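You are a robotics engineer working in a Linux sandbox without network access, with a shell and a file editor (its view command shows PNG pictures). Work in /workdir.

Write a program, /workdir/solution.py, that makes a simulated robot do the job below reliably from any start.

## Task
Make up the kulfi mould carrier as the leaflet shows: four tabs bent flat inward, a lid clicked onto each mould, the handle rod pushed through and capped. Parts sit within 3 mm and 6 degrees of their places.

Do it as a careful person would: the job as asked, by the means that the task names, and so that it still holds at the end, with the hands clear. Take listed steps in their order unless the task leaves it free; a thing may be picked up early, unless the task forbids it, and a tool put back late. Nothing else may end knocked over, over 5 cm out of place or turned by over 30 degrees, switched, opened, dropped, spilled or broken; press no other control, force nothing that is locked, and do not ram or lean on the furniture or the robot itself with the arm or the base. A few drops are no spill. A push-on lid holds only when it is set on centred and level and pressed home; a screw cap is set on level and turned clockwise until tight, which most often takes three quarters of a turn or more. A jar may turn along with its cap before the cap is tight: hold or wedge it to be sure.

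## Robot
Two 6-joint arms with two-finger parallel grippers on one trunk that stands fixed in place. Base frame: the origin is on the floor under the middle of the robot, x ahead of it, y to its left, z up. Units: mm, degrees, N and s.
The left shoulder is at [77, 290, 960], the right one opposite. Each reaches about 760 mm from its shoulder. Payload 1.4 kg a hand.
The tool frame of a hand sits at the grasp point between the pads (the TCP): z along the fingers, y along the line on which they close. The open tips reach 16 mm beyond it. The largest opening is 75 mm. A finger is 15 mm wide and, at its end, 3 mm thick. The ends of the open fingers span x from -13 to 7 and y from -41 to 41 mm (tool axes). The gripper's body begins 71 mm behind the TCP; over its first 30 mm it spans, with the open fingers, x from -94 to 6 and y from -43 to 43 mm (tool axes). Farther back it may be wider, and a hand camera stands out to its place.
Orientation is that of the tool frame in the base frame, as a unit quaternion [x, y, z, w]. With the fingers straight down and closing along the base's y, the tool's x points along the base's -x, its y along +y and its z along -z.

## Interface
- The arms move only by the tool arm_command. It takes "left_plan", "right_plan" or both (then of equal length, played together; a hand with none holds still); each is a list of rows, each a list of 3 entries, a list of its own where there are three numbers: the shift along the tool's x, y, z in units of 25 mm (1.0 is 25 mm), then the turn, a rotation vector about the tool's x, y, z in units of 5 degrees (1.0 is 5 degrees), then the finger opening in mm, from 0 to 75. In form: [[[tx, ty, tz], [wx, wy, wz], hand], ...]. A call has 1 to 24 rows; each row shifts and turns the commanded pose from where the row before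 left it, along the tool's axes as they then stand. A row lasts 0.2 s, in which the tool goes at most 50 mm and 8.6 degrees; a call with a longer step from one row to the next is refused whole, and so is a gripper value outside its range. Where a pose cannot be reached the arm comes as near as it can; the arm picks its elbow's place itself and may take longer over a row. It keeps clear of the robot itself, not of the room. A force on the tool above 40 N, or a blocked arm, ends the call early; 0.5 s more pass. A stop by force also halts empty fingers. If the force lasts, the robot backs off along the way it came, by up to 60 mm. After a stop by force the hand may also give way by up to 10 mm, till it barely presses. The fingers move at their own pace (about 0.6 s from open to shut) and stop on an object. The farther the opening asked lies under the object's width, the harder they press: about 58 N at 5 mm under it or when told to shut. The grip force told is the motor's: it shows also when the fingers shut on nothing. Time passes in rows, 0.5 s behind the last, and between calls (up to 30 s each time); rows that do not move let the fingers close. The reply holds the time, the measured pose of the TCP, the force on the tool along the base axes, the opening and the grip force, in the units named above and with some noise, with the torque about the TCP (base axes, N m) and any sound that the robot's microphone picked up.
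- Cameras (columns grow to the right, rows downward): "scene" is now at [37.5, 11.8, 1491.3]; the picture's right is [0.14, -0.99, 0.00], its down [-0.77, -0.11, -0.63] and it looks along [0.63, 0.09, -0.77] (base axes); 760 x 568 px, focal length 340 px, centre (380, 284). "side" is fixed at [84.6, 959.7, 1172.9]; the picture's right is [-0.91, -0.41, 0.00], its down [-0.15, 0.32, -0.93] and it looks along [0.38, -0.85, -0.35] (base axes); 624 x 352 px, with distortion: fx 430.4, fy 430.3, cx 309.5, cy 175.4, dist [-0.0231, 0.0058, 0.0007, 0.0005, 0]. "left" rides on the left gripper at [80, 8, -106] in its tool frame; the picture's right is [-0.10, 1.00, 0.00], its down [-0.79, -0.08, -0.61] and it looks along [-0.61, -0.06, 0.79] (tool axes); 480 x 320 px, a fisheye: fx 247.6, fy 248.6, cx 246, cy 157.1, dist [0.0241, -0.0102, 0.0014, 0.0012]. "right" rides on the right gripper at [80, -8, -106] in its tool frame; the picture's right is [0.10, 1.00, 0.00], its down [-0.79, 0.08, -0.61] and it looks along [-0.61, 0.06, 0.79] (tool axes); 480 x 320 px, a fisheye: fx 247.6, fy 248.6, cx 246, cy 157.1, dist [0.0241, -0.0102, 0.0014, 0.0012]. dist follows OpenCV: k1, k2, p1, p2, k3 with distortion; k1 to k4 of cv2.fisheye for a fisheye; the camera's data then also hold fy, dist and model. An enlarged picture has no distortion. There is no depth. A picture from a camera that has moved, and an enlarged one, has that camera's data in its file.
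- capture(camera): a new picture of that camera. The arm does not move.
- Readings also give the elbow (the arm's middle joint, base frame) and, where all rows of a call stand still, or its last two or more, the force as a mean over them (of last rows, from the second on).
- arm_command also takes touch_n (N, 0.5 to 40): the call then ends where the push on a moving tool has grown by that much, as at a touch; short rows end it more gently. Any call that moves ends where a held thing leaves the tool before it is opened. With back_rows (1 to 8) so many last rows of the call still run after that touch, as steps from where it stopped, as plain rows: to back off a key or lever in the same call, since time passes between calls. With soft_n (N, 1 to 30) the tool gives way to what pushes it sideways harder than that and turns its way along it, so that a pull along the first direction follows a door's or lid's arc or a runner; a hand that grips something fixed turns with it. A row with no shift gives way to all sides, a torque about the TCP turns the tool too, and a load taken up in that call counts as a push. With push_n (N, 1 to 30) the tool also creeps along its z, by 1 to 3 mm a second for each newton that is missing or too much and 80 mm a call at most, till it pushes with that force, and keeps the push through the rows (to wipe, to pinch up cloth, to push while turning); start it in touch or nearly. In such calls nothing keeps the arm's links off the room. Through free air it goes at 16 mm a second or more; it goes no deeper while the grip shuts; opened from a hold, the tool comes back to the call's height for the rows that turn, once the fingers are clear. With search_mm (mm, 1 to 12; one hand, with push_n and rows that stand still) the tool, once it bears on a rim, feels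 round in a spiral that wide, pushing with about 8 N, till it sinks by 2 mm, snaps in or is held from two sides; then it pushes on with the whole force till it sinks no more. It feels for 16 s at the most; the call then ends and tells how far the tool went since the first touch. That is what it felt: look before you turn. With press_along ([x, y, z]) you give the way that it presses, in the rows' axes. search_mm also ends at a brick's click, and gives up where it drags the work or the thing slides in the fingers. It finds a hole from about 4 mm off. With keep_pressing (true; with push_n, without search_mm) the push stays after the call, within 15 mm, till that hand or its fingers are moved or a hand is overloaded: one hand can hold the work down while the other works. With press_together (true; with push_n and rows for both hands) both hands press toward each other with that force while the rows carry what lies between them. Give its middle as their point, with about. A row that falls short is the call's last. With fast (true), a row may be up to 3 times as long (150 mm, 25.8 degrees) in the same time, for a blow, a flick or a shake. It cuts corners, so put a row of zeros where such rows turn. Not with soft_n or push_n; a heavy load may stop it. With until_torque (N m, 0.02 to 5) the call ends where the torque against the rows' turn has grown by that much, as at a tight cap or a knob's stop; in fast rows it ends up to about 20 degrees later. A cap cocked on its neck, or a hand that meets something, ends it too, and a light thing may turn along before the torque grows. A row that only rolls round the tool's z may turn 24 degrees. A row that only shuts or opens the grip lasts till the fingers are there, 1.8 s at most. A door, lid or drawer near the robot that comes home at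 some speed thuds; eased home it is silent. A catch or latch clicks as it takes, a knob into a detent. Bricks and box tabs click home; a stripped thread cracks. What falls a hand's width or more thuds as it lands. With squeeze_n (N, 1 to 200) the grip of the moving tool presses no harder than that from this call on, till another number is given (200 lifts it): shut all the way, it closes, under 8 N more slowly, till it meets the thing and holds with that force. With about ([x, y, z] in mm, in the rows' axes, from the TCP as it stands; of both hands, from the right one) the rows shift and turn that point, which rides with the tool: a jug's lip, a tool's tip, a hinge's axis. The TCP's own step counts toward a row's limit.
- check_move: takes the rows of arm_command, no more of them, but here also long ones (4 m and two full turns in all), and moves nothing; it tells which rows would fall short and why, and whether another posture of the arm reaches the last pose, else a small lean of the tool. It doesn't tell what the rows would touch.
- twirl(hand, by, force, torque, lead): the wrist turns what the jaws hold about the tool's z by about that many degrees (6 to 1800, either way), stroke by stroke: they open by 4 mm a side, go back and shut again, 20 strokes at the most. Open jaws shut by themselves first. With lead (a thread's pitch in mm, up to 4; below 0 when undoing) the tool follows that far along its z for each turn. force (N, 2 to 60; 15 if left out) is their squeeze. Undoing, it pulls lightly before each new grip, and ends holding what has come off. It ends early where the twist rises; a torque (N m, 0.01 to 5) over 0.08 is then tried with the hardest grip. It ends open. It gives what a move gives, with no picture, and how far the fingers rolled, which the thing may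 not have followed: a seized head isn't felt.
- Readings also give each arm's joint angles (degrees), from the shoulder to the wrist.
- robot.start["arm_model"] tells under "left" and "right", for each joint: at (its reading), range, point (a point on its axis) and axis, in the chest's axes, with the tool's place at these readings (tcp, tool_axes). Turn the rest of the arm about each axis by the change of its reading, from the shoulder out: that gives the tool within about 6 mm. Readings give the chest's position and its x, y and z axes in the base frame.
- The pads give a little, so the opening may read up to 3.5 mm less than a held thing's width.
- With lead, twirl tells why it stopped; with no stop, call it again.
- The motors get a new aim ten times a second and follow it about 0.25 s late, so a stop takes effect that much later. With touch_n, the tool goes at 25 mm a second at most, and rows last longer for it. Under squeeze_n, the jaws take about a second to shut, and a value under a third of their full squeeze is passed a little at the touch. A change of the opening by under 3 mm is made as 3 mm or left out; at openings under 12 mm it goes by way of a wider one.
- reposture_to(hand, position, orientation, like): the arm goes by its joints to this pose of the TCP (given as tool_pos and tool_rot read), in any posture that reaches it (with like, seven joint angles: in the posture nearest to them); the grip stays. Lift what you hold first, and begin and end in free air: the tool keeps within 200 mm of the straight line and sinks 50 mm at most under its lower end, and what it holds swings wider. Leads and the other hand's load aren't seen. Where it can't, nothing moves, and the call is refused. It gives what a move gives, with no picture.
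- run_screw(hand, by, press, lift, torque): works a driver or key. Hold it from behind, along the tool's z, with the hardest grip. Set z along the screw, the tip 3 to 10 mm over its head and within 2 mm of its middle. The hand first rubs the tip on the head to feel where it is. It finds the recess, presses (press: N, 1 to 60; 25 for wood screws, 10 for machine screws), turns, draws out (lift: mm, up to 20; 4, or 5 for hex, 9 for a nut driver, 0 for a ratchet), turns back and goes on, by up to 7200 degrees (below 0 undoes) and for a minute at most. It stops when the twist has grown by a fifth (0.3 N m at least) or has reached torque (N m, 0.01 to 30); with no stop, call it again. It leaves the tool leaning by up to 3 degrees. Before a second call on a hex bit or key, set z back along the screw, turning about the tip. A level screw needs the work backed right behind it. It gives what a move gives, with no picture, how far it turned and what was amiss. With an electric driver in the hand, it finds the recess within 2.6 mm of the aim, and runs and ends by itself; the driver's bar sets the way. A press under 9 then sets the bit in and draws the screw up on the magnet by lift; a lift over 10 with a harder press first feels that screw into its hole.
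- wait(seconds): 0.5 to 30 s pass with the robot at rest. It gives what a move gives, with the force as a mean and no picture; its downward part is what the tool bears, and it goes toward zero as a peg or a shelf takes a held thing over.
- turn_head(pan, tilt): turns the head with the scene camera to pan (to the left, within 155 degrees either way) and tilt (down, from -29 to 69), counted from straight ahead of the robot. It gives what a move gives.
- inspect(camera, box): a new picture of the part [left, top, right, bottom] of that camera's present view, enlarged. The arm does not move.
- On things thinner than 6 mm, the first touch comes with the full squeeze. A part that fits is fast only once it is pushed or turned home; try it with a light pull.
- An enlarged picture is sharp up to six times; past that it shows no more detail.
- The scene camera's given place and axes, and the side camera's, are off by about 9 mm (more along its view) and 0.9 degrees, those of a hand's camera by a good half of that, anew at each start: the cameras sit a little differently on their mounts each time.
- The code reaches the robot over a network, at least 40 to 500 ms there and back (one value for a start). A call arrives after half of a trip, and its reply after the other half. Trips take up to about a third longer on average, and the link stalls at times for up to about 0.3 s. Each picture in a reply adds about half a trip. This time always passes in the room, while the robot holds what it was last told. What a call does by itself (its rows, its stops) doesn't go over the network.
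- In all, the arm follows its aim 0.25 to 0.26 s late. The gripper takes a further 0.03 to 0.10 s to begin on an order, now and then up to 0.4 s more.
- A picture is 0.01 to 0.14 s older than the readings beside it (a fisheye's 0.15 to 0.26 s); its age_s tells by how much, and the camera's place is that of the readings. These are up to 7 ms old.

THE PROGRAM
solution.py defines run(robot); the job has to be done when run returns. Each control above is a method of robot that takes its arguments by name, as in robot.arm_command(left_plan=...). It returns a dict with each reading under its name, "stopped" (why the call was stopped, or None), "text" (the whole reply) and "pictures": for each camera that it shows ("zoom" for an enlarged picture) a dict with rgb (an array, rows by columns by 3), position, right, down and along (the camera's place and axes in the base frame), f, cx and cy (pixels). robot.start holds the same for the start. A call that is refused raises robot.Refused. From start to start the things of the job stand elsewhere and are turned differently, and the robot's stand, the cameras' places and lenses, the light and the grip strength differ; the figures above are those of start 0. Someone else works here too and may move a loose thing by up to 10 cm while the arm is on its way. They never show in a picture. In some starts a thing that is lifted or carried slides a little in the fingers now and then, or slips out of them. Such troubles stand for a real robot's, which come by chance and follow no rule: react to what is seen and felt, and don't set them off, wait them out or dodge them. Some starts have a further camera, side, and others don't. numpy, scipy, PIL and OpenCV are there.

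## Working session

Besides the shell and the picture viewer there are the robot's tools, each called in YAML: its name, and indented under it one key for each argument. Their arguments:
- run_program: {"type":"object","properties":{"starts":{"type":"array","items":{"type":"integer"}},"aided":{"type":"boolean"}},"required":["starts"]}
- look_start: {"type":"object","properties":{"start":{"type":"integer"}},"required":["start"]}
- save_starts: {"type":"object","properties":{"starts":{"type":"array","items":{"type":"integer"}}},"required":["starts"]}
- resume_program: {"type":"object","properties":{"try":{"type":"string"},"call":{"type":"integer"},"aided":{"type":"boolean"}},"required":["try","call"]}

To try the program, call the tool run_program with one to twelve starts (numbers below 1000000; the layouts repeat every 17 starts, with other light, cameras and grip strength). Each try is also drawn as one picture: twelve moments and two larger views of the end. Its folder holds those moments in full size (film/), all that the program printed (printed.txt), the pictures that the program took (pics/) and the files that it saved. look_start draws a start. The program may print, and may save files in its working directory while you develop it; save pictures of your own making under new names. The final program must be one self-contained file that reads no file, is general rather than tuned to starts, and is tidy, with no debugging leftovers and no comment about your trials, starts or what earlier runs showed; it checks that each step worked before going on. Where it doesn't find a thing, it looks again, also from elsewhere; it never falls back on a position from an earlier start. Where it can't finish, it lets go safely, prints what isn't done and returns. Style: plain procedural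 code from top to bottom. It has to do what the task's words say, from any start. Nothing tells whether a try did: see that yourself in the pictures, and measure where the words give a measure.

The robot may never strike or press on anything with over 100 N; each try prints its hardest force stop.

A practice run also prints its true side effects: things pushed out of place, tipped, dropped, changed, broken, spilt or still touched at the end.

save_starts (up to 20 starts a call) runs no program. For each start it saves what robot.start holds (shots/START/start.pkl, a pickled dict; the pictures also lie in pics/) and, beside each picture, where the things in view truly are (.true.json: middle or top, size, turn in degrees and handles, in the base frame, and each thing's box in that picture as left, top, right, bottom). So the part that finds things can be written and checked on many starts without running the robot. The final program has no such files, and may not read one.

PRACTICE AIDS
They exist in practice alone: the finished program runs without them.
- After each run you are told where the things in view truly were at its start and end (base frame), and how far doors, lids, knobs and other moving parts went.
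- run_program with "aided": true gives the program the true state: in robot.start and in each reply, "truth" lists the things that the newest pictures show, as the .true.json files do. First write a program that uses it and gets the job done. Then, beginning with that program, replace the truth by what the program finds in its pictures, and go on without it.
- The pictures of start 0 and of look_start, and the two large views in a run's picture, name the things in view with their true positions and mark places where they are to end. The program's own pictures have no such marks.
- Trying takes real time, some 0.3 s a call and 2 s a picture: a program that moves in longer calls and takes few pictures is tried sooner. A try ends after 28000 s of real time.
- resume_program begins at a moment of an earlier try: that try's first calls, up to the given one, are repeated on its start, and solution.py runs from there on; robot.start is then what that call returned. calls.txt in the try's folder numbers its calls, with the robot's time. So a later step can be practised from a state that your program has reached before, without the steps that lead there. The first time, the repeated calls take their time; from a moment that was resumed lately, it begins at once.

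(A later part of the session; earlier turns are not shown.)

```bash
cd /workdir/dev; cat arm.py; 
```

```text
# ---------------------------------------------------------------- where a hand truly is

# An arm's errors: base (6), joint zeros (6), camera mount (6), play of the joints (6).
ERROR_SPREAD = np.r_[12, 12, 2, 0.12, 0.12, 1, 0.6, 0.8, 1.5, 2, 1, 3, 3, 3, 5, 0.3, 0.3, 0.3, 0.04, 0.03, 0.03, 0.05, 0.15, 0.15]
PLAY = 0.13
UNMODELLED = np.diag([0.6, 0.6, 0.6, 0.12, 0.12, 0.12]) ** 2


def new_arm(side, start):
    pose = read_pose(start, side)
    errors = np.zeros(24)
    errors[18] = PLAY
    return {"side": side, "aim": pose, "read": pose, "grip": 75.0, "width": start[side + "_width"], "load": None,
            "mount": inv(pose) @ camera_pose(start["pictures"][side]), "errors": errors, "spread": np.diag(ERROR_SPREAD ** 2),
            "fix": np.eye(4), "q": joints_for(side, pose), "lag": np.zeros(6), "hang": np.zeros(6),
            "force": np.zeros(3), "hover": None, "lens": start["pictures"][side]}


def base_of(arm, errors):
    pivot = frame(None, (400, 0, 850))
    return moved(pivot, errors[:6]) @ inv(pivot)


def modelled_hand(arm, errors):
    return base_of(arm, errors) @ link_frames(arm["side"], arm["q"] + errors[6:12] - errors[18:] * arm["lag"])[-1]


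def modelled_camera(arm, errors):
    return modelled_hand(arm, errors) @ moved(arm["mount"], errors[12:18])


def hand_pose(arm):
    return arm["fix"] @ modelled_hand(arm, arm["errors"])


def hand_body(arm, pose=None):
    return {"kind": "hand", "pose": hand_pose(arm) if pose is None else pose, "blur": 2.5,
            "solids": finger_solids(arm["width"]) + HAND_BODY[:2]}


def carried_thing(arm):
    arm["load"]["pose"] = hand_pose(arm) @ arm["hold"]
    return arm["load"]


def note_joints(arm, q):
    if q is not None:
        arm["lag"], arm["q"] = np.clip(arm["lag"] + (q - arm["q"]) / PLAY, -1, 1), q


def camera_slopes(arm, errors):
    camera = modelled_camera(arm, errors)
    return camera, np.array([difference(modelled_camera(arm, errors + 0.05 * e), camera) / 0.05 for e in np.eye(24)]).T


def learn(arm, camera, information):
    """Updates the arm's errors with a camera pose that was measured against the parts."""
    noise = np.linalg.inv(information + 1e-4 * np.eye(6)) + UNMODELLED
    errors, P = arm["errors"], arm["spread"]
    for _ in range(2):
        expected, H = camera_slopes(arm, errors)
        gain = P @ H.T @ np.linalg.inv(H @ P @ H.T + noise)
        errors = arm["errors"] + gain @ (difference(camera, expected) + H @ (errors - arm["errors"]))
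    arm["errors"], arm["spread"] = errors, P - gain @ H @ P


def fit_mount(arm, views):
    """Finds how the camera sits on the hand from the outline of the open fingers."""
    fingers = [{"kind": "finger", "pose": np.eye(4), "outline": finger_outline(s, arm["width"]),
                "middle": (-8, s * (arm["width"] / 2 + 6), -20)} for s in (-1, 1)]
    shifts = np.array([(x, y, 0.0) for x in range(-14, 15) for y in range(-10, 11)])
    support = sum(scan(v, arm["mount"], f, shifts, 1.5) for f in fingers for v in views)
    spread = np.diag(ERROR_SPREAD[12:18] ** 2)
    mount, information = adjust(views, shifted(arm["mount"], -shifts[support.argmax()]), 2 * spread,
                                [(f, [1e-3] * 6) for f in fingers], [], [3, 3, 2, 2, 1.5, 1, 1])
    if min(f["match"] for f in fingers) < 0.35:
        return False
    noise = np.linalg.inv(information + 1e-4 * np.eye(6)) + np.diag([0.4, 0.3, 0.6, 0.3, 0.3, 0.3]) ** 2
    gain = spread @ np.linalg.inv(spread + noise)
    arm["errors"][12:18], arm["spread"][12:18, 12:18] = gain @ difference(mount, arm["mount"]), spread - gain @ spread
    return True


def in_sight(view, camera, things):
    out = []
    for t in things:
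        M = outline(t["kind"], apply(inv(t["pose"]), camera[:3, 3]))
        C = apply(inv(camera) @ t["pose"], M[:, :3])
        if (in_picture(view, to_pixels(view, C)) & (C[:, 2] > 15) & (np.linalg.norm(C, axis=1) < 520)).sum() > 8:
            out.append(t)
    return out


def rough_camera(view, camera, marks, blockers, far):
    """The turn and shift of a hand camera, within far, that lay the known parts best over its picture."""
    steps = np.linspace(-far, far, 33)
    shifts = np.array([(x, y, 0.0) for x in steps for y in steps])
    best = (-np.inf, camera)
    for roll in np.linspace(-far / 6, far / 6, 9 if far > 20 else 3):
        tried = moved(camera, np.r_[0, 0, 0, 0, 0, roll])
        support = sum(scan(view, tried, t, shifts, far / 8, blockers) * min(len(visible_outline(t, tried[:3, 3], blockers)), 120) for t in marks)
        if support.max() > best[0]:
            best = (support.max(), shifted(tried, -shifts[support.argmax()]))
    return best[1]


def match_of(things):
    return sum(t["match"] * t["seen"] for t in things) / max(sum(t["seen"] for t in things), 1)


def fit_camera(arm, views, things, focus, far, reaches):
    """One try to fit a hand's camera, on copies of the things. Returns the camera, its information, the marks and the focus."""
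    expected, H = camera_slopes(arm, arm["errors"])
    spread = H @ arm["spread"] @ H.T + UNMODELLED * (3 if far else 1)
    others = [dict(t) for t in in_sight(views[0], expected, things) if all(t is not f for f, _ in focus)]
    marks = [t for t in others if t["kind"] not in ("leaflet", "beam") and "seat" not in t]
    focus = [(dict(t), s) for t, s in focus]
    blockers = others + [t for t, _ in focus] + ([carried_thing(arm)] if arm["load"] else []) + [hand_body(arm)]
    start = rough_camera(views[0], expected, marks + [t for t, _ in focus], blockers[-1:], far) if far and (marks or focus) else expected
    blockers[-1]["pose"] = start @ inv(expected) @ blockers[-1]["pose"]
    loose = [(t, np.array([0.5, 0.5, 0.4, 0.15, 0.15, 0.15]) * (3 if t["kind"] == "rod" else t.get("doubt", 1))) for t in marks]
    return (*adjust(views, start, spread, loose + focus, blockers, reaches), marks, [t for t, _ in focus])


def place_hand(arm, views, things, focus=()):
    """Fits the hand's camera to the known parts, and the things of focus, (thing, spreads), to the pictures."""
    note_joints(arm, joints_for(arm["side"], camera_pose(views[0]) @ inv(arm["mount"])))
    arm["fix"] = np.eye(4)
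    H = camera_slopes(arm, arm["errors"])[1]
    spread = H @ arm["spread"] @ H.T
    fine = [4, 3, 2, 1.5, 1]
    tries = [(0, fine), (0, [8, 6, 5] + fine), (12, [5] + fine)]
    if np.sqrt(np.trace(spread[:3, :3])) + 4 * np.sqrt(np.trace(spread[3:, 3:])) > 5:
        tries = [(48, [10, 10, 7, 5] + fine)] + tries
    best = (-1, None)
    for far, reaches in tries:
        fit = fit_camera(arm, views, things, focus, far, reaches)
        score = (match_of(fit[2] + fit[3]) + match_of(fit[3] or fit[2])) / 2
        if score > best[0] + 0.04:
            best = (score, fit)
        if best[0] > 0.8:
            break
    camera, information, marks, found = best[1]
    for (thing, _), copy in zip(focus, found):
        thing.update(copy)
    seen = sum(t["seen"] for t in marks)
    if match_of(marks) > 0.55 and seen > 60:
        learn(arm, camera, information)
    arm["fix"] = camera @ inv(modelled_camera(arm, arm["errors"]))
    return match_of(marks), seen


HOLD_SPREADS = {"lid": [2, 0.3, 1.5, 0.6, 2.5, 1], "mould": [2, 0.3, 2, 0.4, 3, 1], "cap": [2, 0.3, 1.5, 0.6, 4, 1],
                "plate": [1, 2, 3, 2, 2, 1], "pan": [1, 2, 3, 2, 2, 1], "rod": [2, 0.3, 3, 0.4, 3, 1]}


def fit_hold(arm, views, hold, reaches):
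    kind, mount = arm["load"]["kind"], moved(arm["mount"], arm["errors"][12:18])
    thing = {"kind": kind, "pose": hold}
    if kind == "mould":
        body = silhouette(PROFILES[kind], apply(inv(hold), mount[:3, 3]), 32, PLAIN)
        thing["outline"] = np.vstack([outline(kind, UP), body[body[:, 2] < 74]])
    adjust(views, mount, STILL, [(thing, HOLD_SPREADS[kind])], [thing, dict(hand_body(arm, np.eye(4)), blur=1.2)], reaches)
    return thing


def fit_load(arm, views):
    """Measures how the carried thing sits in the fingers, where it may have slid or turned. Returns how well it matches."""
    best = fit_hold(arm, views, arm["hold"], [5, 4, 3, 2, 1.5, 1, 1])
    if best["match"] < 0.8:
        down = unit(-hand_pose(arm)[2, :3] * [1, 0, 1])
        holds = [swung(shifted(arm["hold"], slide * down), (0, 0, 6), (0, angle, 0)) for slide in (0, 4, 8, 12, 16) for angle in (0, -9, 9)]
        other = max((fit_hold(arm, views, hold, [3, 3, 2, 1.5, 1]) for hold in holds), key=lambda t: t["match"])
        best = fit_hold(arm, views, other["pose"], [2, 1.5, 1, 1]) if other["match"] > best["match"] + 0.08 else best
    if best["match"] > 0.45:
        arm["hold"] = best["pose"]
    return best["match"]
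```

```bash
cd /workdir/dev; cat plan.py; 
```

```text
# ---------------------------------------------------------------- keeping clear of things

def skin(pieces, spacing):
    """Points over the faces of convex pieces, each with the room it stands for."""
    points = []
    for piece in pieces:
        hull = ConvexHull(piece["corners"])
        dense = [hull.points[hull.vertices]]
        for a, b, c in hull.points[hull.simplices]:
            n = int(2 * max(np.linalg.norm(b - a), np.linalg.norm(c - a), np.linalg.norm(c - b)) / spacing) + 1
            dense.append([a + (b - a) * i / n + (c - a) * j / n for i in range(n + 1) for j in range(n + 1 - i)])
        dense = np.vstack(dense)
        points.append(dense[np.unique(np.round(dense / spacing), axis=0, return_index=True)[1]])
    points = np.vstack(points)
    return np.c_[points, np.full(len(points), max(0.0, 0.4 * spacing - 1.6))]


FINGER_SKIN = np.vstack([skin(finger_solids(0)[2:3], 4), skin(finger_solids(0)[3:], 10)])
BODY_SKIN = skin(HAND_BODY, 16)
SKINS = {kind: skin(SOLIDS[kind], 14 if kind in ("plate", "pan") else 7) for kind in ("lid", "cap", "mould", "rod", "plate", "pan")}


def hand_skin(width):
    finger = FINGER_SKIN + [0, width / 2, 0, 0]
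    return np.vstack([finger, finger * [1, -1, 1, 1], BODY_SKIN])


def placed(T, points):
    return np.c_[apply(T, points[:, :3]), points[:, 3]]


def link_balls(side, q):
    F = link_frames(side, q)
    joints = np.array([F[2][:3, 3], apply(F[2], (-60, 0, 60)), F[3][:3, 3], F[4][:3, 3]])
    links = [[*(a + t * (b - a)), r] for a, b, r in zip(joints, joints[1:], (45, 45, 39)) for t in (0.25, 0.5, 0.75, 1)]
    return np.array(links + [[*apply(F[3], p), 35] for p in ((-35, 0, 74), (-62, 0, 74), (-55, 0, 35))])


def solids_of(things, without=()):
    """The convex pieces of things, as (faces, centre, radius)."""
    return [(p["faces"] @ inv(t["pose"]), apply(t["pose"], p["centre"]), p["radius"])
            for t in things if all(t is not x for x in without) for p in t.get("solids") or SOLIDS[t["kind"]]]


def other_arm(w, arm):
    return w["arms"]["left" if arm["side"] == "right" else "right"]


def obstacles(w, arm, without=()):
    """All that an arm has to keep clear of, the other arm as it now stands included."""
    other = other_arm(w, arm)
    links = [box(*np.add.outer(b[:3], (-b[3], b[3]))) for b in link_balls(other["side"], other["q"])[1::2]]
    parts = [{"pose": hand_pose(other), "solids": finger_solids(other["width"]) + HAND_BODY}, {"pose": np.eye(4), "solids": links}]
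    return solids_of(w["things"] + parts + ([carried_thing(other)] if other["load"] else []), without)


def room_for(field, points, most=30.0):
    """The least distance from points (x, y, z, radius) to the solids, up to most."""
    low, high = (points[:, :3] - points[:, 3:]).min(0), (points[:, :3] + points[:, 3:]).max(0)
    for faces, centre, radius in field:
        if np.linalg.norm(centre - np.clip(centre, low, high)) - radius < most:
            near = points[np.linalg.norm(points[:, :3] - centre, axis=1) - points[:, 3] - radius < most]
            if len(near):
                most = min(most, ((near[:, :3] @ faces[:, :3].T + faces[:, 3]).max(1) - near[:, 3]).min())
    return most


def reach_of(arm, pose):
    return np.linalg.norm(pose[:2, 3] - [60, 300 * SIDES[arm["side"]]])


def joints_to(arm, T, margin=1.0):
    """The motors' angles that put the hand at T, or None where it is out of reach."""
    q = joints_for(arm["side"], inv(arm["fix"] @ base_of(arm, arm["errors"])) @ T)
    if q is None:
        return None
    q = q - arm["errors"][6:12]
    return q if (q > LOW + margin).all() and (q < HIGH - margin).all() and q[2] > 23 + margin else None


def hand_room(arm, field, T, points, most=30.0):
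    q = joints_to(arm, T)
    if q is None:
        return -99.0
    P = np.vstack([placed(T, points), link_balls(arm["side"], q)])
    over_table = P[:, 2] - P[:, 3] - TABLE + np.r_[np.where(points[:, 2] < -25, 0, 8), np.zeros(15)]
    return min(room_for(field, P, most), over_table.min())


def moving_skin(arm):
    points = hand_skin(arm["width"])
    return np.vstack([points, placed(arm["hold"], SKINS[arm["load"]["kind"]])]) if arm["load"] else points


# ---------------------------------------------------------------- moving

STIFFNESS = np.array([80.0, 80, 80, 10, 10, 10])


class Trouble(Exception):
    pass


def note_reading(w, reply):
    for side, arm in w["arms"].items():
        arm["read"], arm["width"] = read_pose(reply, side), reply[side + "_width"]
        arm["force"] = np.array(reply[side + "_force"], float)
        note_joints(arm, joints_for(side, arm["read"]))
    w["heard"] += str(reply.get("heard", ""))


def send(w, moves):
    """Takes the commands through moves, pairs of an arm and its poses, a row each. Returns why they stopped, if they did."""
    for k in range(0, len(moves[0][1]), 24):
        plans = {}
        for arm, poses in moves:
            steps = [inv(a) @ b for a, b in zip([arm["aim"]] + poses[k:], poses[k:k + 24])]
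            plans[arm["side"] + "_plan"] = [[list(D[:3, 3] / 25), list(turn_vector(D[:3, :3]) / 5), float(arm["grip"])] for D in steps]
        reply = w["robot"].arm_command(**plans)
        for arm, poses in moves:
            part = poses[k:k + 24]
            if len(part) > 2 and not reply["stopped"]:
                note_joints(arm, joints_for(arm["side"], moved(part[-3], difference(arm["read"], arm["aim"]))))
            arm["aim"] = part[-1]
        note_reading(w, reply)
        if reply["stopped"]:
            for arm, _ in moves:
                arm["aim"] = arm["read"]
            return reply["stopped"]
    return None


def play(w, arm, poses):
    stopped = send(w, [(arm, poses)])
    if stopped:
        raise Trouble("the %s arm was stopped: %s" % (arm["side"], stopped))


def motors_for(arm, T):
    q = joints_to(arm, T, -1.5)
    if q is None:
        raise Trouble("a pose is out of the %s arm's reach" % arm["side"])
    return q + arm["errors"][18:] * np.clip(arm["lag"] + (q - arm["q"] + arm["errors"][18:] * arm["lag"]) / 0.1, -1, 1)


def eased(count):
    t = np.arange(1, count + 1) / count
    return 0.4 * t + 0.6 * t * t * (3 - 2 * t)


def glide(w, arm, T, step=10.0):
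    """Moves the hand through free air in a straight line to T."""
    end = moved(arm["aim"], difference(link_frames(arm["side"], motors_for(arm, T))[-1], arm["read"]))
    far, wide = gap(arm["aim"], end)
    count = int(max(far / step, wide / (0.25 * step))) + 1
    play(w, arm, [blend(arm["aim"], end, t) for t in eased(count)] + [end])


def note_hang(arm):
    q = joints_for(arm["side"], arm["aim"])
    arm["hang"] = np.zeros(6) if q is None else q - arm["q"]


def working_point(arm):
    """The point in the hand's frame that has to be in the right place: the fingertips, or the front end of the load."""
    return apply(arm["hold"], (0, 0, SHAFT if arm["load"]["kind"] == "rod" else 0)) if arm["load"] else np.array([0, 0, 10.0])


def way_to(arm, T):
    return apply(T, working_point(arm)) - apply(hand_pose(arm), working_point(arm))


def arrive(w, arm, T, across=0.7, along=1.5, step=10.0, back=UP):
    """Glides to T and takes up what the soft joints leave. Backs off if something is in the way."""
    before, sag = arm["aim"], difference(arm["aim"], arm["read"])[:3]
    for attempt in range(10):
        way, askew = way_to(arm, T), gap(T, hand_pose(arm))[1] > max(0.6, across / 2)
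        if np.linalg.norm(way - (way @ back) * back) < across and abs(way @ back) < along and not askew:
            break
        glide(w, arm, T if not attempt else blend(hand_pose(arm), T, 0.8) if askew else shifted(hand_pose(arm), 0.8 * way), step)
        if np.linalg.norm(difference(arm["aim"], arm["read"])[:3] - sag) > 15:
            break
    if np.linalg.norm(way_to(arm, T)) > 3 + along:
        bear(w, arm, [before], 10.0)
        raise Trouble("something is in the way of the %s hand" % arm["side"])
    note_hang(arm)


def short_of(arm, T, back=UP):
    return -way_to(arm, T) @ back


def enter(w, arm, T, stops, back=UP):
    """Takes the hand toward T in short steps, to each of stops mm short of it. Returns whether it got through."""
    arrive(w, arm, shifted(T, stops[0] * back), 0.7, 1.5, 6.0, back)
    slack = (arm["aim"] - arm["read"])[:3, 3] @ back
    for stop in stops[1:]:
        glide(w, arm, shifted(T, stop * back), 3.0)
        if short_of(arm, T, back) > stop + 4 and slack - (arm["aim"] - arm["read"])[:3, 3] @ back > 9:
            return False
    return short_of(arm, T, back) < stops[-2]


def wound_up(arm, T, force=(0, 0, 0), point=None):
    """The command that holds the hand at T while it pushes with force at point."""
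    q = joints_to(arm, T, -1.5)
    if q is None:
        raise Trouble("a pose is out of the %s arm's reach" % arm["side"])
    here = link_frames(arm["side"], q)[-1]
    spot = apply(inv(T), T[:3, 3] if point is None else point)
    slopes = np.array([apply(link_frames(arm["side"], q + 0.01 * e)[-1], spot) - apply(here, spot) for e in np.eye(6)]) / np.radians(0.01)
    return link_frames(arm["side"], q + arm["hang"] + np.degrees(slopes @ np.asarray(force, float) / 1000 / STIFFNESS))[-1]


def bear(w, arm, aims, step=5.0):
    """Takes the command through aims, wherever the hand itself is held up."""
    poses = [arm["aim"]]
    for end in aims:
        far, wide = gap(poses[-1], end)
        count = int(max(far / step, wide / (0.4 * step))) + 1
        poses += [blend(poses[-1], end, (k + 1) / count) for k in range(count)]
    play(w, arm, poses[1:] + poses[-1:])


def pulse(w, pushes):
    """Presses and eases off again, for each of pushes: (arm, T, force, point). Returns whether something snapped in."""
    shares = [0.15, 0.28, 0.41, 0.54, 0.66, 0.77, 0.86, 0.94, 1, 1, 1, 1, 1, 0.87, 0.74, 0.61, 0.48, 0.35, 0.22, 0.12, 0.08, 0.08]
    send(w, [(arm, [wound_up(arm, T, share * force, point) for share in shares]) for arm, T, force, point in pushes])
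    return "snap" in w["heard"] or "click" in w["heard"]


def relax(w, arm):
    """Takes the push off, and leaves the hand where it is."""
    bear(w, arm, [wound_up(arm, hand_pose(arm))], 12.0)


def grip(w, arm, width):
    arm["grip"] = width
    send(w, [(arm, [arm["aim"]] * 2)])


def raised(arm, T, top, radius):
    """Joint angles for T lifted to top, and drawn in to within radius of the shoulder or as far as its reach asks."""
    inward = np.r_[np.array([60, 300 * SIDES[arm["side"]]]) - T[:2, 3], 0]
    for pull in np.arange(0, 200, 15) + max(0, np.linalg.norm(inward) - radius):
        q = joints_to(arm, shifted(T, max(0, top - T[2, 3]) * UP + pull * unit(inward)), 3.0)
        if q is not None:
            return q
    return None


def joint_path(arm, corners):
    path = []
    for a, b in zip(corners, corners[1:]):
        poses = [link_frames(arm["side"], a + t * (b - a))[-1] for t in np.linspace(0, 1, 9)]
        far, wide = np.max([gap(p, q) for p, q in zip(poses, poses[1:])], axis=0) * 8
        path += [a + t * (b - a) for t in eased(int(max(far / 26, wide / 5.5, 1.0)) + 1)]
    return path


def travel(w, arm, T, width=None, without=()):
    """Takes the hand through free air to T, over whatever stands in the way."""
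    start = hand_pose(arm)
    arm["fix"], arm["hover"] = np.eye(4), None
    goal, field = joints_to(arm, T, -1.0), obstacles(w, arm, without)
    if goal is None:
        raise Trouble("a pose is out of the %s arm's reach" % arm["side"])
    if width is not None and width != arm["grip"]:
        grip(w, arm, width)
    points = moving_skin(arm)
    base = base_of(arm, arm["errors"])

    def room(q):
        P = np.vstack([placed(base @ link_frames(arm["side"], q + arm["errors"][6:12])[-1], points), link_balls(arm["side"], q)])
        return min(room_for(field, P, 20.0), P[:, 2].min() - TABLE)

    first = joints_for(arm["side"], arm["aim"])
    first = arm["q"] if first is None else first
    ends = [(link_frames(arm["side"], q)[-1], room(q)) for q in (first, goal)]
    best = (-np.inf, None)
    for top, radius in [(0, 800), (900, 800), (935, 800), (970, 800)] + [(z, r) for z in (1010, 1060) for r in (800, 520, 400)]:
        vias = [raised(arm, P, top, radius) for P in (start, T) if top > P[2, 3] + 10 or reach_of(arm, P) > radius]
        if any(v is None for v in vias) or (top and not vias):
            continue
        path = joint_path(arm, [first] + vias + [goal])
        spare = np.inf
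        for q in joint_path(arm, [first] + path) if len(path) < 6 else path:
            P = link_frames(arm["side"], q)[-1]
            spare = min(spare, room(q) - min([18.0] + [r - 2 + 0.2 * gap(P, E)[0] for E, r in ends]))
            if spare < best[0]:
                break
        if spare > best[0]:
            best = (spare, path)
        if spare >= 0:
            break
    if best[0] < -10:
        raise Trouble("no free way for the %s arm" % arm["side"])
    play(w, arm, [link_frames(arm["side"], q)[-1] for q in best[1]])
    note_hang(arm)
    arm["hover"] = T


def park(w, arm):
    s = SIDES[arm["side"]]
    T = frame(hand_axes(60 * s, 12), (200, 540 * s, 1010))
    if gap(T, hand_pose(arm))[0] > 40:
        travel(w, arm, T)
```

```bash
cd /workdir/dev; cat steps.py; 
```

```text
# ---------------------------------------------------------------- looking

COUNTS = {"pan": 1, "plate": 1, "mould": 6, "lid": 6, "rod": 1, "cap": 1}


def all_of(w, kind):
    return [t for t in w["things"] if t["kind"] == kind]


def one(w, kind):
    return next(iter(all_of(w, kind)), None)


def loose(w, *kinds):
    return [t for t in w["things"] if t["kind"] in kinds and "seat" not in t]


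def drop(w, thing):
    w["things"] = [t for t in w["things"] if t is not thing]


def pixel_box(view, camera, points, least):
    uv = to_pixels(view, apply(inv(camera), points))
    middle, half = (uv.min(0) + uv.max(0)) / 2, np.maximum((uv.max(0) - uv.min(0)) / 2, least)
    size = np.array(view["rgb"].shape[1::-1]) - 1
    middle = np.clip(middle, np.minimum(half, size / 2), np.maximum(size - half, size / 2))
    return [int(v) for v in np.r_[np.maximum(middle - half, 0), np.minimum(middle + half, size)]]


def head_zoom(w, points):
    return make_view(w["robot"].inspect(camera="scene", box=pixel_box(w["wide"], w["head"], points, 45))["pictures"]["zoom"])


def head_tiles(w):
    return [head_zoom(w, [(x, y, z) for x, z in ((310, TABLE), (740, TABLE + 90)) for y in span])
            for span in ((-470, -20), (-110, 340), (280, 730))]


def hand_zoom(w, arm, box_):
    return make_view(w["robot"].inspect(camera=arm["side"], box=box_)["pictures"]["zoom"])


def hand_view(w, arm):
    return make_view(w["robot"].capture(camera=arm["side"])["pictures"][arm["side"]])


def look(w, arm, focus=()):
    view = hand_view(w, arm)
    if arm["load"]:
        arm["load"]["match"] = fit_load(arm, [view])
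    place_hand(arm, [view], w["things"], focus)
    return view


def arm_body(arm):
    balls = link_balls(arm["side"], arm["q"])
    cube = np.array([(x, y, z) for x in (-1, 1) for y in (-1, 1) for z in (-1, 1)]) * 36.0
    links = [convex(np.vstack([a[:3] + cube, b[:3] + cube])) for a, b in ((balls[0], balls[3]), (balls[3], balls[7]), (balls[7], balls[11]))]
    return [{"kind": "arm", "pose": np.eye(4), "solids": links, "blur": 4.0},
            dict(hand_body(arm), solids=finger_solids(arm["width"]) + HAND_BODY)]


def head_look(w, focus, far=0):
    """Fits the things of focus, (thing, spreads), to an enlarged picture from the head; they may have slid by far."""
    loads = [carried_thing(arm) for arm in w["arms"].values() if arm["load"]]
    points = np.vstack([apply(t["pose"], SKINS[t["kind"]][:, :3]) for t, _ in focus])
    view = head_zoom(w, np.vstack([points + d for d in (-9 - far / 2, 9 + far / 2)]))
    blockers = w["things"] + loads + [part for arm in w["arms"].values() for part in arm_body(arm)]
    for thing, _ in focus if far else ():
        slide(view, w["head"], thing, far * np.eye(3)[:2], [b for b in blockers if b is not thing])
    adjust([view], w["head"], STILL, focus, blockers, (6, 4, 3, 2, 1.5, 1, 1))
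    return view


def heading(pose, axis=0):
    return np.degrees(np.arctan2(pose[1, axis], pose[0, axis]))


def around(pose, far):
    return [(c - far, c + far) for c in pose[:2, 3]]


def missing(w, kind):
    return COUNTS[kind] - len(all_of(w, kind)) - sum(arm["load"] is not None and arm["load"]["kind"] == kind for arm in w["arms"].values())


def add_found(w, views, camera, area, blockers):
    """Searches pictures for the small parts that are not accounted for."""
    for kind in ("mould", "lid", "rod", "cap"):
        count, known = missing(w, kind), all_of(w, kind)
        if count > 0 and kind == "rod":
            found = [t for t in [find_rod(views, camera, area, w["things"] + blockers)] if t]
        else:
            found = find_round(views, camera, kind, area, w["things"] + blockers, 6) if count > 0 else []
        w["things"] += [t for t in found if all(np.linalg.norm((t["pose"] - k["pose"])[:2, 3]) > 25 for k in known)][:count]


def settle_in_block(w):
    """Moulds that the head saw over a hole of the block stand in that hole, on its floor."""
    for mould, block in [(m, b) for m in loose(w, "mould") for b in all_of(w, "block")]:
        mouth = apply(mould["pose"], (0, 0, MOULD_HEIGHT))
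        mouth += (w["head"][:3, 3] - mouth) * (TABLE + 6 - mould["pose"][2, 3]) / (w["head"][2, 3] - mouth[2])
        if (abs(apply(inv(block["pose"]), mouth)[:2]) < (85, 55)).all():
            mould["pose"] = upright(*mouth[:2], TABLE + 6)


def first_survey(w):
    for arm in w["arms"].values():
        park(w, arm)
    w["robot"].turn_head(pan=10, tilt=55)
    w["wide"] = make_view(w["robot"].capture(camera="scene")["pictures"]["scene"])
    w["head"] = camera_pose(w["wide"])
    views = head_tiles(w)
    areas = {"pan": ((360, 690), (-150, 450)), "block": ((430, 720), (-380, 150)), "plate": ((380, 690), (180, 740))}
    things = [t for t in (find_large(views, w["head"], kind, area, [], True) for kind, area in areas.items()) if t]
    w["head"] = level_camera(views, w["head"], things)
    for kind, area in (("leaflet", ((500, 780), (0, 520))), ("beam", ((360, 660), (-680, -200)))):
        things += [t for t in [find_large([w["wide"]], w["head"], kind, area, things)] if t]
    w["things"] = things
    add_found(w, views, w["head"], WORK_AREA, [])
    settle_in_block(w)
    for kind, under, axis in (("plate", "cover", 0), ("rod", "cradle", 2)):
        w["things"] += [{"kind": under, "pose": upright(*t["pose"][:2, 3], TABLE, heading(t["pose"], axis))} for t in all_of(w, kind)]
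    w["front"] = min(t["pose"][0, 3] for t in w["things"] if t["kind"] in ("lid", "cap", "mould", "rod"))


def calibrate(w, arm):
    """Shows the hand's camera the parts from a few postures, to learn the arm's errors."""
    s = SIDES[arm["side"]]
    stops = {"left": [(0, 5, 0, (420, 330, 965)), (-25, 10, 50, (430, 150, 955)), (-20, 30, -50, (450, 220, 965))],
             "right": [(0, 5, 0, (400, -200, 965)), (30, 10, -45, (410, -50, 955)), (35, 30, 45, (440, 0, 965))]}[arm["side"]]
    views, fingers = [], []
    for azimuth, tilt, roll, place in stops:
        travel(w, arm, frame(hand_axes(azimuth, tilt, roll), place), 75)
        views.append((hand_view(w, arm), arm["q"], arm["lag"]))
        fingers += [views[-1][0]] + ([hand_zoom(w, arm, [150, 90, 340, 250])] if len(views) == 1 else [])
    while not fit_mount(arm, fingers) and len(fingers) < 6:
        fingers.append(hand_zoom(w, arm, [150, 90, 340, 250]))
    for view, q, lag in views:
        arm["q"], arm["lag"] = q, lag
        place_hand(arm, [view], w["things"])


def new_world(robot):
    return {"robot": robot, "things": [], "heard": "", "arms": {side: new_arm(side, robot.start) for side in SIDES}}


# ---------------------------------------------------------------- taking and setting down

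# For each kind: its width in the fingers, the opening to come with, the opening to let go with, the height to hover at.
HANDLING = {"lid": (45, 60, 52, 45), "mould": (40, 56, 48, 45), "cap": (20, 36, 30, 45), "rod": (20, 34, 30, 50),
            "plate": (1.5, 22, 16, 55), "pan": (1.5, 22, 16, 55)}


WEIGHTS = {"pan": 2.5, "plate": 1.5}
POOR = -15.0


def tip_grasp(azimuth, tilt, point, depth):
    """A hand whose finger ends reach depth below point, which lies between their faces."""
    R, a = hand_axes(azimuth, tilt), np.radians(tilt)
    along = min(16 - (depth - 6 * np.sin(a)) / np.cos(a), 12.0)
    return frame(R, np.array(point) - along * R[:, 2])


def grasps(kind, fine=False):
    """Hand poses in a part's frame, each with a cost, and the turns about its z axis that leave the part the same."""
    spins = range(0, 360, 4 if fine else 12)
    if kind == "lid":
        return [(tip_grasp(0, t, (0, 0, 8), 6.5), t / 12) for t in (range(24, 53, 2) if fine else (10, 20, 30, 38, 45, 50))], spins
    if kind == "cap":
        return [(tip_grasp(0, t, (0, 0, 11), 7), t / 12) for t in (range(24, 53, 2) if fine else (0, 10, 20, 30, 40, 48))], spins
    if kind == "mould":
        tilts = range(34, 71, 3) if fine else (10, 20, 30, 40, 48, 55, 61)
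        return [(frame(hand_axes(0, t), (0, 0, 80)) @ frame(None, (0, 0, -4 - t / 15)), t / 12) for t in tilts], spins
    if kind == "rod":
        axes = [(turn([0, 90 + t, 0]) @ turn([0, 0, 180]), t) for t in (0, 12, 24)]
        return [(frame(R, (7, 0, -7 * np.tan(np.radians(t))) - R @ (6, 0, 16)), t / 12) for R, t in axes], range(0, 360, 8)
    point = (EAR, 0, 72) if kind == "plate" else (100, 0, 42)
    return [(frame(hand_axes(a, t), point), abs(t - 15) / 12) for a in (-90, 90) for t in (0, 15, 25, 35, 45)], (0, 180)


def spun(T, angle):
    return T @ frame(turn([0, 0, angle]))


def strain_of(arm, poses):
    """What the arm's posture at poses costs, in mm of room."""
    q = [joints_to(arm, T, 2.0) for T in poses]
    if any(x is None for x in q):
        return np.inf
    return max(0, 45 - min(x[2] for x in q)) / 8 + abs(q[0][4] - 90) / 25 + abs(q[0][5]) / 40


def merit(arm, field, poses, points, beat=POOR):
    """How well hand poses suit the arm: their room in mm, up to 9, less the strain. POOR if they don't beat beat."""
    strain, room = strain_of(arm, poses), 9.0
    for T in poses:
        if min(room, 4 * room - 9) - strain <= beat:
            break
        room = hand_room(arm, field, T, points, room)
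    score = min(room, 4 * room - 9) - strain
    return score if score > beat and room > 0 else POOR


def above(T, heights, back=UP):
    return [shifted(T, h * back) for h in heights]


def best_spin(arm, field, poses, G, spins, width, heights, beat=POOR, back=UP):
    """The best of poses, turned about their z axes, to reach with the grasp G: (merit, pose)."""
    turned = [spun(P, a) for P in poses for a in spins]
    strains = [strain_of(arm, above(P @ G, heights[::len(heights) - 1], back)) for P in turned]
    best, points = (POOR, None), hand_skin(width)
    for k in np.argsort(strains):
        if 9 - strains[k] <= max(best[0], beat):
            break
        score = merit(arm, field, above(turned[k] @ G, heights, back), points, max(best[0], beat))
        if score > best[0]:
            best = (score, turned[k])
    return best


def plan_carry(w, arm, thing, goals, under=(), back=UP):
    """The best way for an arm to take a thing and bring it to one of goals, coming from the side of back."""
    _, come, leave, hover = HANDLING[thing["kind"]]
    options, spins = grasps(thing["kind"], thing.get("awkward", False))
    arm["fix"] = np.eye(4)
    here, there = solids_of(w["things"], [thing]), solids_of(w["things"], [thing, *under])
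    heights = {"mould": (0, 20, 45, 70), "rod": (12, 90, 180, 275)}.get(thing["kind"], (0, 15, hover))
    best = {"merit": POOR}
    for G, cost in options if reach_of(arm, thing["pose"]) < 760 else ():
        if 9 - cost > best["merit"]:
            take, pose = best_spin(arm, here, [thing["pose"]], G, spins, come, (0, 15, hover), best["merit"] + cost)
            put, goal = best_spin(arm, there, goals, G, spins, leave + 2, heights, best["merit"] + cost, back) if goals and take > POOR else (take, None)
            score = min(take, put) + 0.1 * (take + put - 18) - cost
            if score > best["merit"]:
                best = {"merit": score, "arm": arm, "thing": thing, "pose": pose, "grasp": G, "goal": goal}
    return best


def best_plan(plans):
    return max(plans, key=lambda p: p["merit"], default={"merit": POOR})


def take(w, plan):
    """Looks at a thing from above it, grips it and lifts it a little."""
    arm, thing, G = plan["arm"], plan["thing"], plan["grasp"]
    size, come, _, hover = HANDLING[thing["kind"]]
    thing["pose"] = plan["pose"]
    park(w, other_arm(w, arm))
    travel(w, arm, shifted(thing["pose"] @ G, hover * UP), come)
    look(w, arm, [(thing, SPREADS.get(thing["kind"], STANDING))])
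    if thing["match"] < 0.5 and thing["seen"] > 8:
        raise Trouble("the %s is not where it was" % thing["kind"])
    T = thing["pose"] @ G
    arrive(w, arm, shifted(T, 22 * UP), 1.5, 4.0)
    arrive(w, arm, T, 1.0, 1.0, 6.0)
    grip(w, arm, 0)
    if abs(arm["width"] - size + 1) > 3.5:
        grip(w, arm, come)
        raise Trouble("the fingers missed the %s" % thing["kind"])
    hold = inv(hand_pose(arm)) @ thing["pose"]
    hold = swung(hold, (0, 0, 8), np.degrees(np.cross(hold[:3, :3] @ G[:3, 1], (0, 1, 0))))
    hold[1, 3] = inv(G)[1, 3]
    drop(w, thing)
    arm["load"], arm["hold"], thing["home"] = thing, hold, thing["pose"]
    glide(w, arm, shifted(hand_pose(arm), (hover - 5) * UP))


def hand_for(arm, pose):
    return pose @ inv(arm["hold"])


def let_go(w, arm, pose, back=UP):
    """Opens the fingers on a thing that has come to rest at pose, and draws back clear of it."""
    thing = arm["load"]
    thing["pose"], thing["doubt"], thing["awkward"], arm["load"] = pose, 6, False, None
    w["things"].append(thing)
    relax(w, arm)
    grip(w, arm, HANDLING[thing["kind"]][2])
    arm["hover"] = None
    glide(w, arm, shifted(hand_pose(arm), HANDLING[thing["kind"]][3] * back))


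def set_down(w, arm, goal):
    """Stands the carried thing on the table."""
    travel(w, arm, shifted(hand_for(arm, goal), 40 * UP))
    look(w, arm)
    T = hand_for(arm, goal)
    arrive(w, arm, shifted(T, 7 * UP), 2.0, 2.5)
    bear(w, arm, [wound_up(arm, shifted(T, -3 * UP), -WEIGHTS.get(arm["load"]["kind"], 0) * UP)], 4)
    log("set down", difference(hand_pose(arm), T))
    let_go(w, arm, shifted(goal, (hand_pose(arm) - T)[:3, 3] * [1, 1, 0]))
```

```bash
cd /workdir/dev; sed -n 1,330p job.py
```

```text
# ---------------------------------------------------------------- making room to work

def distance_to(things, kind, pose, most):
    return room_for(solids_of(things), placed(pose, SKINS[kind]), most)


def finished_carrier(spot):
    parts = [("pan", (0, 0, 0)), ("plate", (0, 0, DECK))] + [(kind, (x, y, z)) for x, y in HOLES for kind, z in (("mould", 2), ("lid", 79))]
    return [{"kind": kind, "pose": spot @ frame(None, p)} for kind, p in parts]


def free_places(w, thing):
    """Places on the table where a thing can wait, the handiest first."""
    others = [t for t in w["things"] if t is not thing]
    clear, carrier = solids_of(others), solids_of(finished_carrier(w["spot"]))
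    places = []
    for x in np.arange(max(w["front"], 335), 560, 20):
        for y in range(-400, 500, 20):
            P = upright(x, y)
            body = placed(P, SKINS[thing["kind"]][::3])
            behind = x > w["spot"][0, 3] and abs(y - w["spot"][1, 3]) < 230
            room = min(room_for(clear, body, 45), room_for(carrier, body, 70) - 25)
            if room > 20 and not behind:
                cost = (45 - room) / 10 + max(0, min(reach_of(arm, P) for arm in w["arms"].values()) - 400) / 25
                places.append((cost + gap(P, thing["pose"])[0] / 300, P))
    return [P for _, P in sorted(places, key=lambda p: p[0])]


def plan_aside(w, thing, suits=None):
    """A plan to set a thing at a free place, one that suits if that is given."""
    arms = [arm for arm in w["arms"].values() if plan_carry(w, arm, thing, [])["merit"] > POOR]
    if not arms and not thing.get("awkward"):
        thing["awkward"] = True
        return plan_aside(w, thing, suits)
    places = [P for P in (free_places(w, thing) if arms else []) if any(reach_of(arm, P) < 600 for arm in arms)]
    plans = []
    for P in places:
        if len(plans) < 4 and (suits is None or suits(P)):
            plan = best_plan(plan_carry(w, arm, thing, [P]) for arm in arms)
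            plans += [dict(plan, merit=plan["merit"] - len(plans))] if plan["merit"] > POOR else []
    return best_plan(plans)


def carry_aside(w, plan, what):
    if plan["merit"] <= POOR:
        raise Trouble("no way to move %s" % what)
    take(w, plan)
    set_down(w, plan["arm"], plan["goal"])


def choose_spot(w):
    """Where to build: within both arms' reach, with the pan along y and few things in the way."""
    fixed = [t for t in w["things"] if t["kind"] in ("block", "cradle", "rod", "cover", "plate")]
    best = (np.inf, None)
    for x in range(400, 451, 10):
        for y in range(60, 201, 10):
            spot = upright(x, y, TABLE, 90)
            room = min(distance_to(fixed, "pan", spot, 40), distance_to(fixed, "plate", shifted(spot, DECK * UP), 40))
            cost = len(crowding(w, spot)) + max(0, 25 - room) / 2 + max(0, x - y - 315) / 4
            cost += max(0, np.hypot(x - 27, y + 358) - 620) / 20 + max(0, w["front"] + 40 - x) / 12
            best = min(best, (cost, spot), key=lambda b: b[0])
    return best[1]


def crowding(w, spot):
    found = []
    for t in loose(w, "lid", "cap", "mould"):
        outside = np.abs(apply(inv(spot), t["pose"][:3, 3]))[:2] - [111, 62]
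        if np.linalg.norm(np.maximum(outside, 0)) < {"lid": 38, "cap": 30, "mould": 55}[t["kind"]]:
            found.append(t)
    return found


def shut_in(w, spot):
    """The things that the finished carrier would make hard to take."""
    fixed = [t for t in w["things"] if t["kind"] in ("block", "cradle", "rod", "cover", "leaflet", "beam")]
    found = []
    for t in loose(w, "lid", "cap", "mould"):
        if gap(t["pose"], spot)[0] < 300:
            free, hemmed = [best_plan(plan_carry(dict(w, things=fixed + more), arm, t, []) for arm in w["arms"].values())["merit"]
                            for more in ([], finished_carrier(spot))]
            found += [t] if hemmed < min(free - 4, 0) else []
    return found


def place_pan(w):
    if "seat" in one(w, "pan"):
        return
    w["spot"] = w["spot"] if "spot" in w else choose_spot(w)
    while True:
        crowd = crowding(w, w["spot"]) or shut_in(w, w["spot"])
        if not crowd:
            break
        carry_aside(w, best_plan(plan_aside(w, t) for t in crowd), "what stands where the pan has to go")
    pan = one(w, "pan")
    if all(np.any(np.array(gap(spun(pan["pose"], a), w["spot"])) > [12, 4]) for a in (0, 180)):
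        carry_aside(w, plan_carry(w, w["arms"]["left"], pan, [w["spot"]]), "the pan")


# ---------------------------------------------------------------- the plate

ON_TABLE = [3, 3, 0.2, 0.05, 0.05, 1.5]


def attach(w, thing, seat):
    """Makes a thing part of the carrier, at seat in the plate's frame."""
    thing["seat"] = seat
    drop(w, thing)
    w["things"].append(thing)
    follow_plate(w)


def follow_plate(w):
    for thing in w["things"]:
        if "seat" in thing:
            thing["pose"] = one(w, "plate")["pose"] @ thing["seat"]


def look_at_carrier(w, arm):
    plate = one(w, "plate")
    view = look(w, arm, [(plate, ON_TABLE)])
    follow_plate(w)
    if plate["match"] < 0.5 and plate["seen"] > 20:
        raise Trouble("the carrier is not where it was")
    return view


def find_carrier(w):
    plate = one(w, "plate")
    view = head_look(w, [(plate, ON_TABLE)], 14)
    follow_plate(w)
    if plate["match"] < 0.5:
        raise Trouble("the carrier is not where it was")
    return view


def join_plate(w):
    pan, plate = one(w, "pan"), one(w, "plate")
    p = plate["pose"][:3, 3]
    p = p + (p - w["head"][:3, 3]) * (TABLE + DECK - p[2]) / (p[2] - w["head"][2, 3])
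    plate["pose"] = upright(*p, heading(plate["pose"]))
    pan["outline"], pan["solids"] = pan_outline(), SOLIDS["pan"][:4]
    attach(w, pan, frame(None, (0, 0, -DECK)))
    for x, y in TABS:
        attach(w, {"kind": "tab", "bend": 0}, upright(x, y, -1, 0 if x < 0 else 180))


def feel_for_slots(w, arm, T, along):
    """Lowers the plate onto the tabs and rubs it to and fro till they come through its slots."""
    top = shifted(T, 17 * UP)
    bear(w, arm, [wound_up(arm, top)], 3)
    for side in (0, 4, -4, 8, -8):
        if short_of(arm, T) > 15:
            bear(w, arm, [wound_up(arm, shifted(top, side * along), -3 * UP)], 2)
            log("sweep", side, difference(hand_pose(arm), T))
    return short_of(arm, T) <= 15


def fit_plate(w):
    arm, pan, plate = w["arms"]["left"], one(w, "pan"), one(w, "plate")
    if "seat" in pan:
        return
    plan = plan_carry(w, arm, plate, [shifted(pan["pose"], DECK * UP)], [pan])
    if plan["merit"] <= POOR:
        raise Trouble("no way to take the plate")
    if gap(plan["goal"], pan["pose"])[1] > 90:
        pan["pose"] = spun(pan["pose"], 180)
    take(w, plan)
    head_look(w, [(pan, STANDING)])
    if pan["match"] < 0.6:
        raise Trouble("the pan is not where it was")
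    travel(w, arm, shifted(hand_for(arm, pan["pose"]), (DECK + 42) * UP))
    look(w, arm)
    for _ in range(4):
        arrive(w, arm, shifted(hand_for(arm, pan["pose"]), (DECK + 30) * UP), 2.0, 3.0)
        head_look(w, [(plate, [4, 4, 0.7, 2, 2, 3]), (pan, [0.5, 0.5, 0.05, 0.01, 0.01, 0.3])])
        if min(plate["match"], pan["match"]) < 0.55:
            raise Trouble("the plate is not over the pan")
        arm["hold"] = inv(hand_pose(arm)) @ plate["pose"]
        T = shifted(hand_for(arm, pan["pose"]), DECK * UP)
        arrive(w, arm, shifted(T, 26 * UP), 0.5, 2.0)
        if feel_for_slots(w, arm, T, pan["pose"][:3, 0]):
            break
        bear(w, arm, [wound_up(arm, shifted(T, 33 * UP))], 6)
    else:
        raise Trouble("the plate does not go over the tabs")
    bear(w, arm, [wound_up(arm, T), wound_up(arm, T, -4 * UP)], 4)
    log("home", difference(hand_pose(arm), T))
    let_go(w, arm, shifted(pan["pose"], DECK * UP))
    head_look(w, [(plate, [3, 3, 5, 2, 2, 2]), (pan, ON_TABLE)])
    miss = difference(plate["pose"], shifted(pan["pose"], DECK * UP))
    if plate["match"] < 0.6 or np.linalg.norm(miss[:3]) > 5 or np.linalg.norm(miss[3:]) > 2:
        raise Trouble("the plate does not lie flat on the pan")
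    join_plate(w)


# ---------------------------------------------------------------- the tabs

def set_bend(w, tab, angle):
    tab["seat"], tab["bend"] = tab["seat"] @ frame(turn([0, angle - tab["bend"], 0])), angle
    follow_plate(w)


def bent(tab, angle):
    """The tab's frame if it were bent by angle; at 0, x points inward along the plate."""
    return tab["pose"] @ frame(turn([0, angle - tab["bend"], 0]))


def fingertips_at(R, point):
    """A hand whose lowest finger corner is at the height of point, with the finger ends around it."""
    return frame(R, np.array(point) - R @ [6 * min(1.0, 2 * abs(R[2, 0])), 0, 16])


def tab_approach(tab, G, lean):
    """The open hand around an upright tab, leaning inward by lean."""
    return shifted(bent(tab, lean) @ G, -14.6 * np.tan(np.radians(lean - tab["bend"])) * bent(tab, 0)[:3, 0])


def plan_twist(w, arm, tab):
    field, outward = solids_of(w["things"], [tab]), np.sign(tab["seat"][1, 3] * tab["seat"][1, 1])
    best = {"merit": POOR}
    for lean, twist, cost in ((0, 50, 0), (12, 50, 0.5), (25, 50, 1.5), (0, 38, 3)):
        for azimuth, tilt in [(a, t) for a in (-90, 90) for t in (0, 5, 10, 15, 35, 40, 45, 50)]:
            G = fingertips_at(hand_axes(azimuth, tilt), (0, 2 * outward, 9))
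            points, beat = hand_skin(16), best["merit"] + cost
            points = points[points[:, 2] < -10]
            poses = above(tab_approach(tab, G, lean + tab["bend"]), (0, 20, 45))
            score = merit(arm, field, poses, points, beat)
            if score > POOR:
                poses = [bent(tab, a) @ G for a in (25, twist)] + [bent(tab, twist) @ shifted(G, 26 * UP)]
                score = min(score, merit(arm, field, poses, points * [1, 0.85, 1, 1], beat) + 2)
            if score - cost > best["merit"] and score > POOR + 2:
                best = {"merit": score - cost, "arm": arm, "grasp": G, "lean": lean + tab["bend"], "twist": twist}
    return best


def twist_tab(w, tab):
    """Grips a tab by its faces and turns it over, as far as the plate leaves room for the fingers."""
    plan = best_plan(plan_twist(w, arm, tab) for arm in w["arms"].values())
    if plan["merit"] <= POOR:
        raise Trouble("no way to grip a tab")
    arm, G = plan["arm"], plan["grasp"]
    log("twist", arm["side"], "%.1f" % plan["merit"], plan["lean"], plan["twist"], G[:3, 2])
    park(w, other_arm(w, arm))
    travel(w, arm, shifted(tab_approach(tab, G, plan["lean"]), 45 * UP), 16)
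    look_at_carrier(w, arm)
    T = tab_approach(tab, G, plan["lean"])
    arrive(w, arm, shifted(T, 20 * UP), 1.5, 4.0)
    arrive(w, arm, T, 1.0, 1.0, 6.0)
    grip(w, arm, 0)
    bear(w, arm, [wound_up(arm, bent(tab, a) @ G, -1.5 * UP) for a in np.linspace(plan["lean"], plan["twist"], 10)], 13)
    log("twisted", difference(hand_pose(arm), bent(tab, plan["twist"]) @ G), arm["force"])
    set_bend(w, tab, plan["twist"])
    relax(w, arm)
    grip(w, arm, 8)
    bear(w, arm, [wound_up(arm, tab["pose"] @ shifted(G, 26 * UP))])


def plan_poke(w, arm, point, without):
    """The best way to bring the shut fingertips down on point."""
    field, best = solids_of(w["things"], without), {"merit": POOR}
    for tilt in (0, 10, 20, 30, 40):
        G = fingertips_at(hand_axes(0, tilt), (0, 0, 0))
        score, pose = best_spin(arm, field, [frame(None, point)], G, range(0, 360, 15), 0, (8, 20, 45), best["merit"] + tilt / 10)
        if score - tilt / 10 > best["merit"]:
            best = {"merit": score - tilt / 10, "arm": arm, "pose": pose @ G}
    return best


def poke(w, point, without, clear, force):
    """Presses down on a point of the carrier with the shut fingertips, from clear mm above. Returns whether it snapped."""
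    plan, plate = best_plan(plan_poke(w, arm, point, without) for arm in w["arms"].values()), one(w, "plate")
    if plan["merit"] <= POOR:
        raise Trouble("no way to press on a %s" % without[0]["kind"])
    arm, G = plan["arm"], inv(plate["pose"]) @ plan["pose"]
    log("poke", arm["side"], "%.1f" % plan["merit"], plan["pose"][:3, 2], plan["pose"][:3, 0])
    park(w, other_arm(w, arm))
    travel(w, arm, shifted(plan["pose"], 45 * UP), 0)
    look_at_carrier(w, arm)
    T = plate["pose"] @ G
    arrive(w, arm, shifted(T, clear * UP), 1.0, 2.0)
    w["heard"] = ""
    bear(w, arm, [wound_up(arm, T)], 4)
    snapped = pulse(w, [(arm, T, -force * UP, apply(T, (3, 0, 16)))])
    log("pressed", difference(hand_pose(arm), T), arm["force"], snapped)
    bear(w, arm, [wound_up(arm, shifted(T, 45 * UP))], 12)
    return snapped


def flatten_tab(w, tab):
    poke(w, apply(bent(tab, 0), (15, 0, 3)), [tab], 18, 19)
    set_bend(w, tab, 90)


def seen_bend(view, camera, tab):
    """The bend of a tab that a picture bears out best, or 0 if it shows none."""
    nudges = np.array([(x, y, z) for x in (-1, 0, 1) for y in (-1, 0, 1) for z in (-1, 0, 1)], float)
    poses = {a: shifted(bent(tab, a) @ frame(None, (0, 0, -1.5)), 4.5 * np.sin(np.radians(a)) * UP) for a in range(30, 91, 10)}
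    support = {a: scan(view, camera, {"kind": "tab", "pose": P}, nudges, 0.8).max() for a, P in poses.items()}
    log("tab seen", np.array(list(support.values())))
    return max(support, key=support.get) if max(support.values()) > 0.13 else 0


def bend_tabs(w):
    tabs = [t for t in all_of(w, "tab") if not t.get("fast")]
    for _ in range(3):
        for tab in tabs:
            if tab["bend"] < 35:
                twist_tab(w, tab)
            if tab["bend"] < 90:
                flatten_tab(w, tab)
        for arm in w["arms"].values() if tabs else ():
            park(w, arm)
        view = find_carrier(w) if tabs else None
        for tab in tabs:
            angle = seen_bend(view, w["head"], tab)
            tab["fast"] = angle >= 80
            set_bend(w, tab, 90 if tab["fast"] else angle)
        tabs = [t for t in tabs if not t["fast"]]


# ---------------------------------------------------------------- moulds and lids

def next_carry(w, kind, seats):
    """The best plan to bring a loose thing of a kind to one of seats, the farthest from the right arm first."""
    plate, right = one(w, "plate"), w["arms"]["right"]
    if not loose(w, kind):
        raise Trouble("a %s is missing" % kind)
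```

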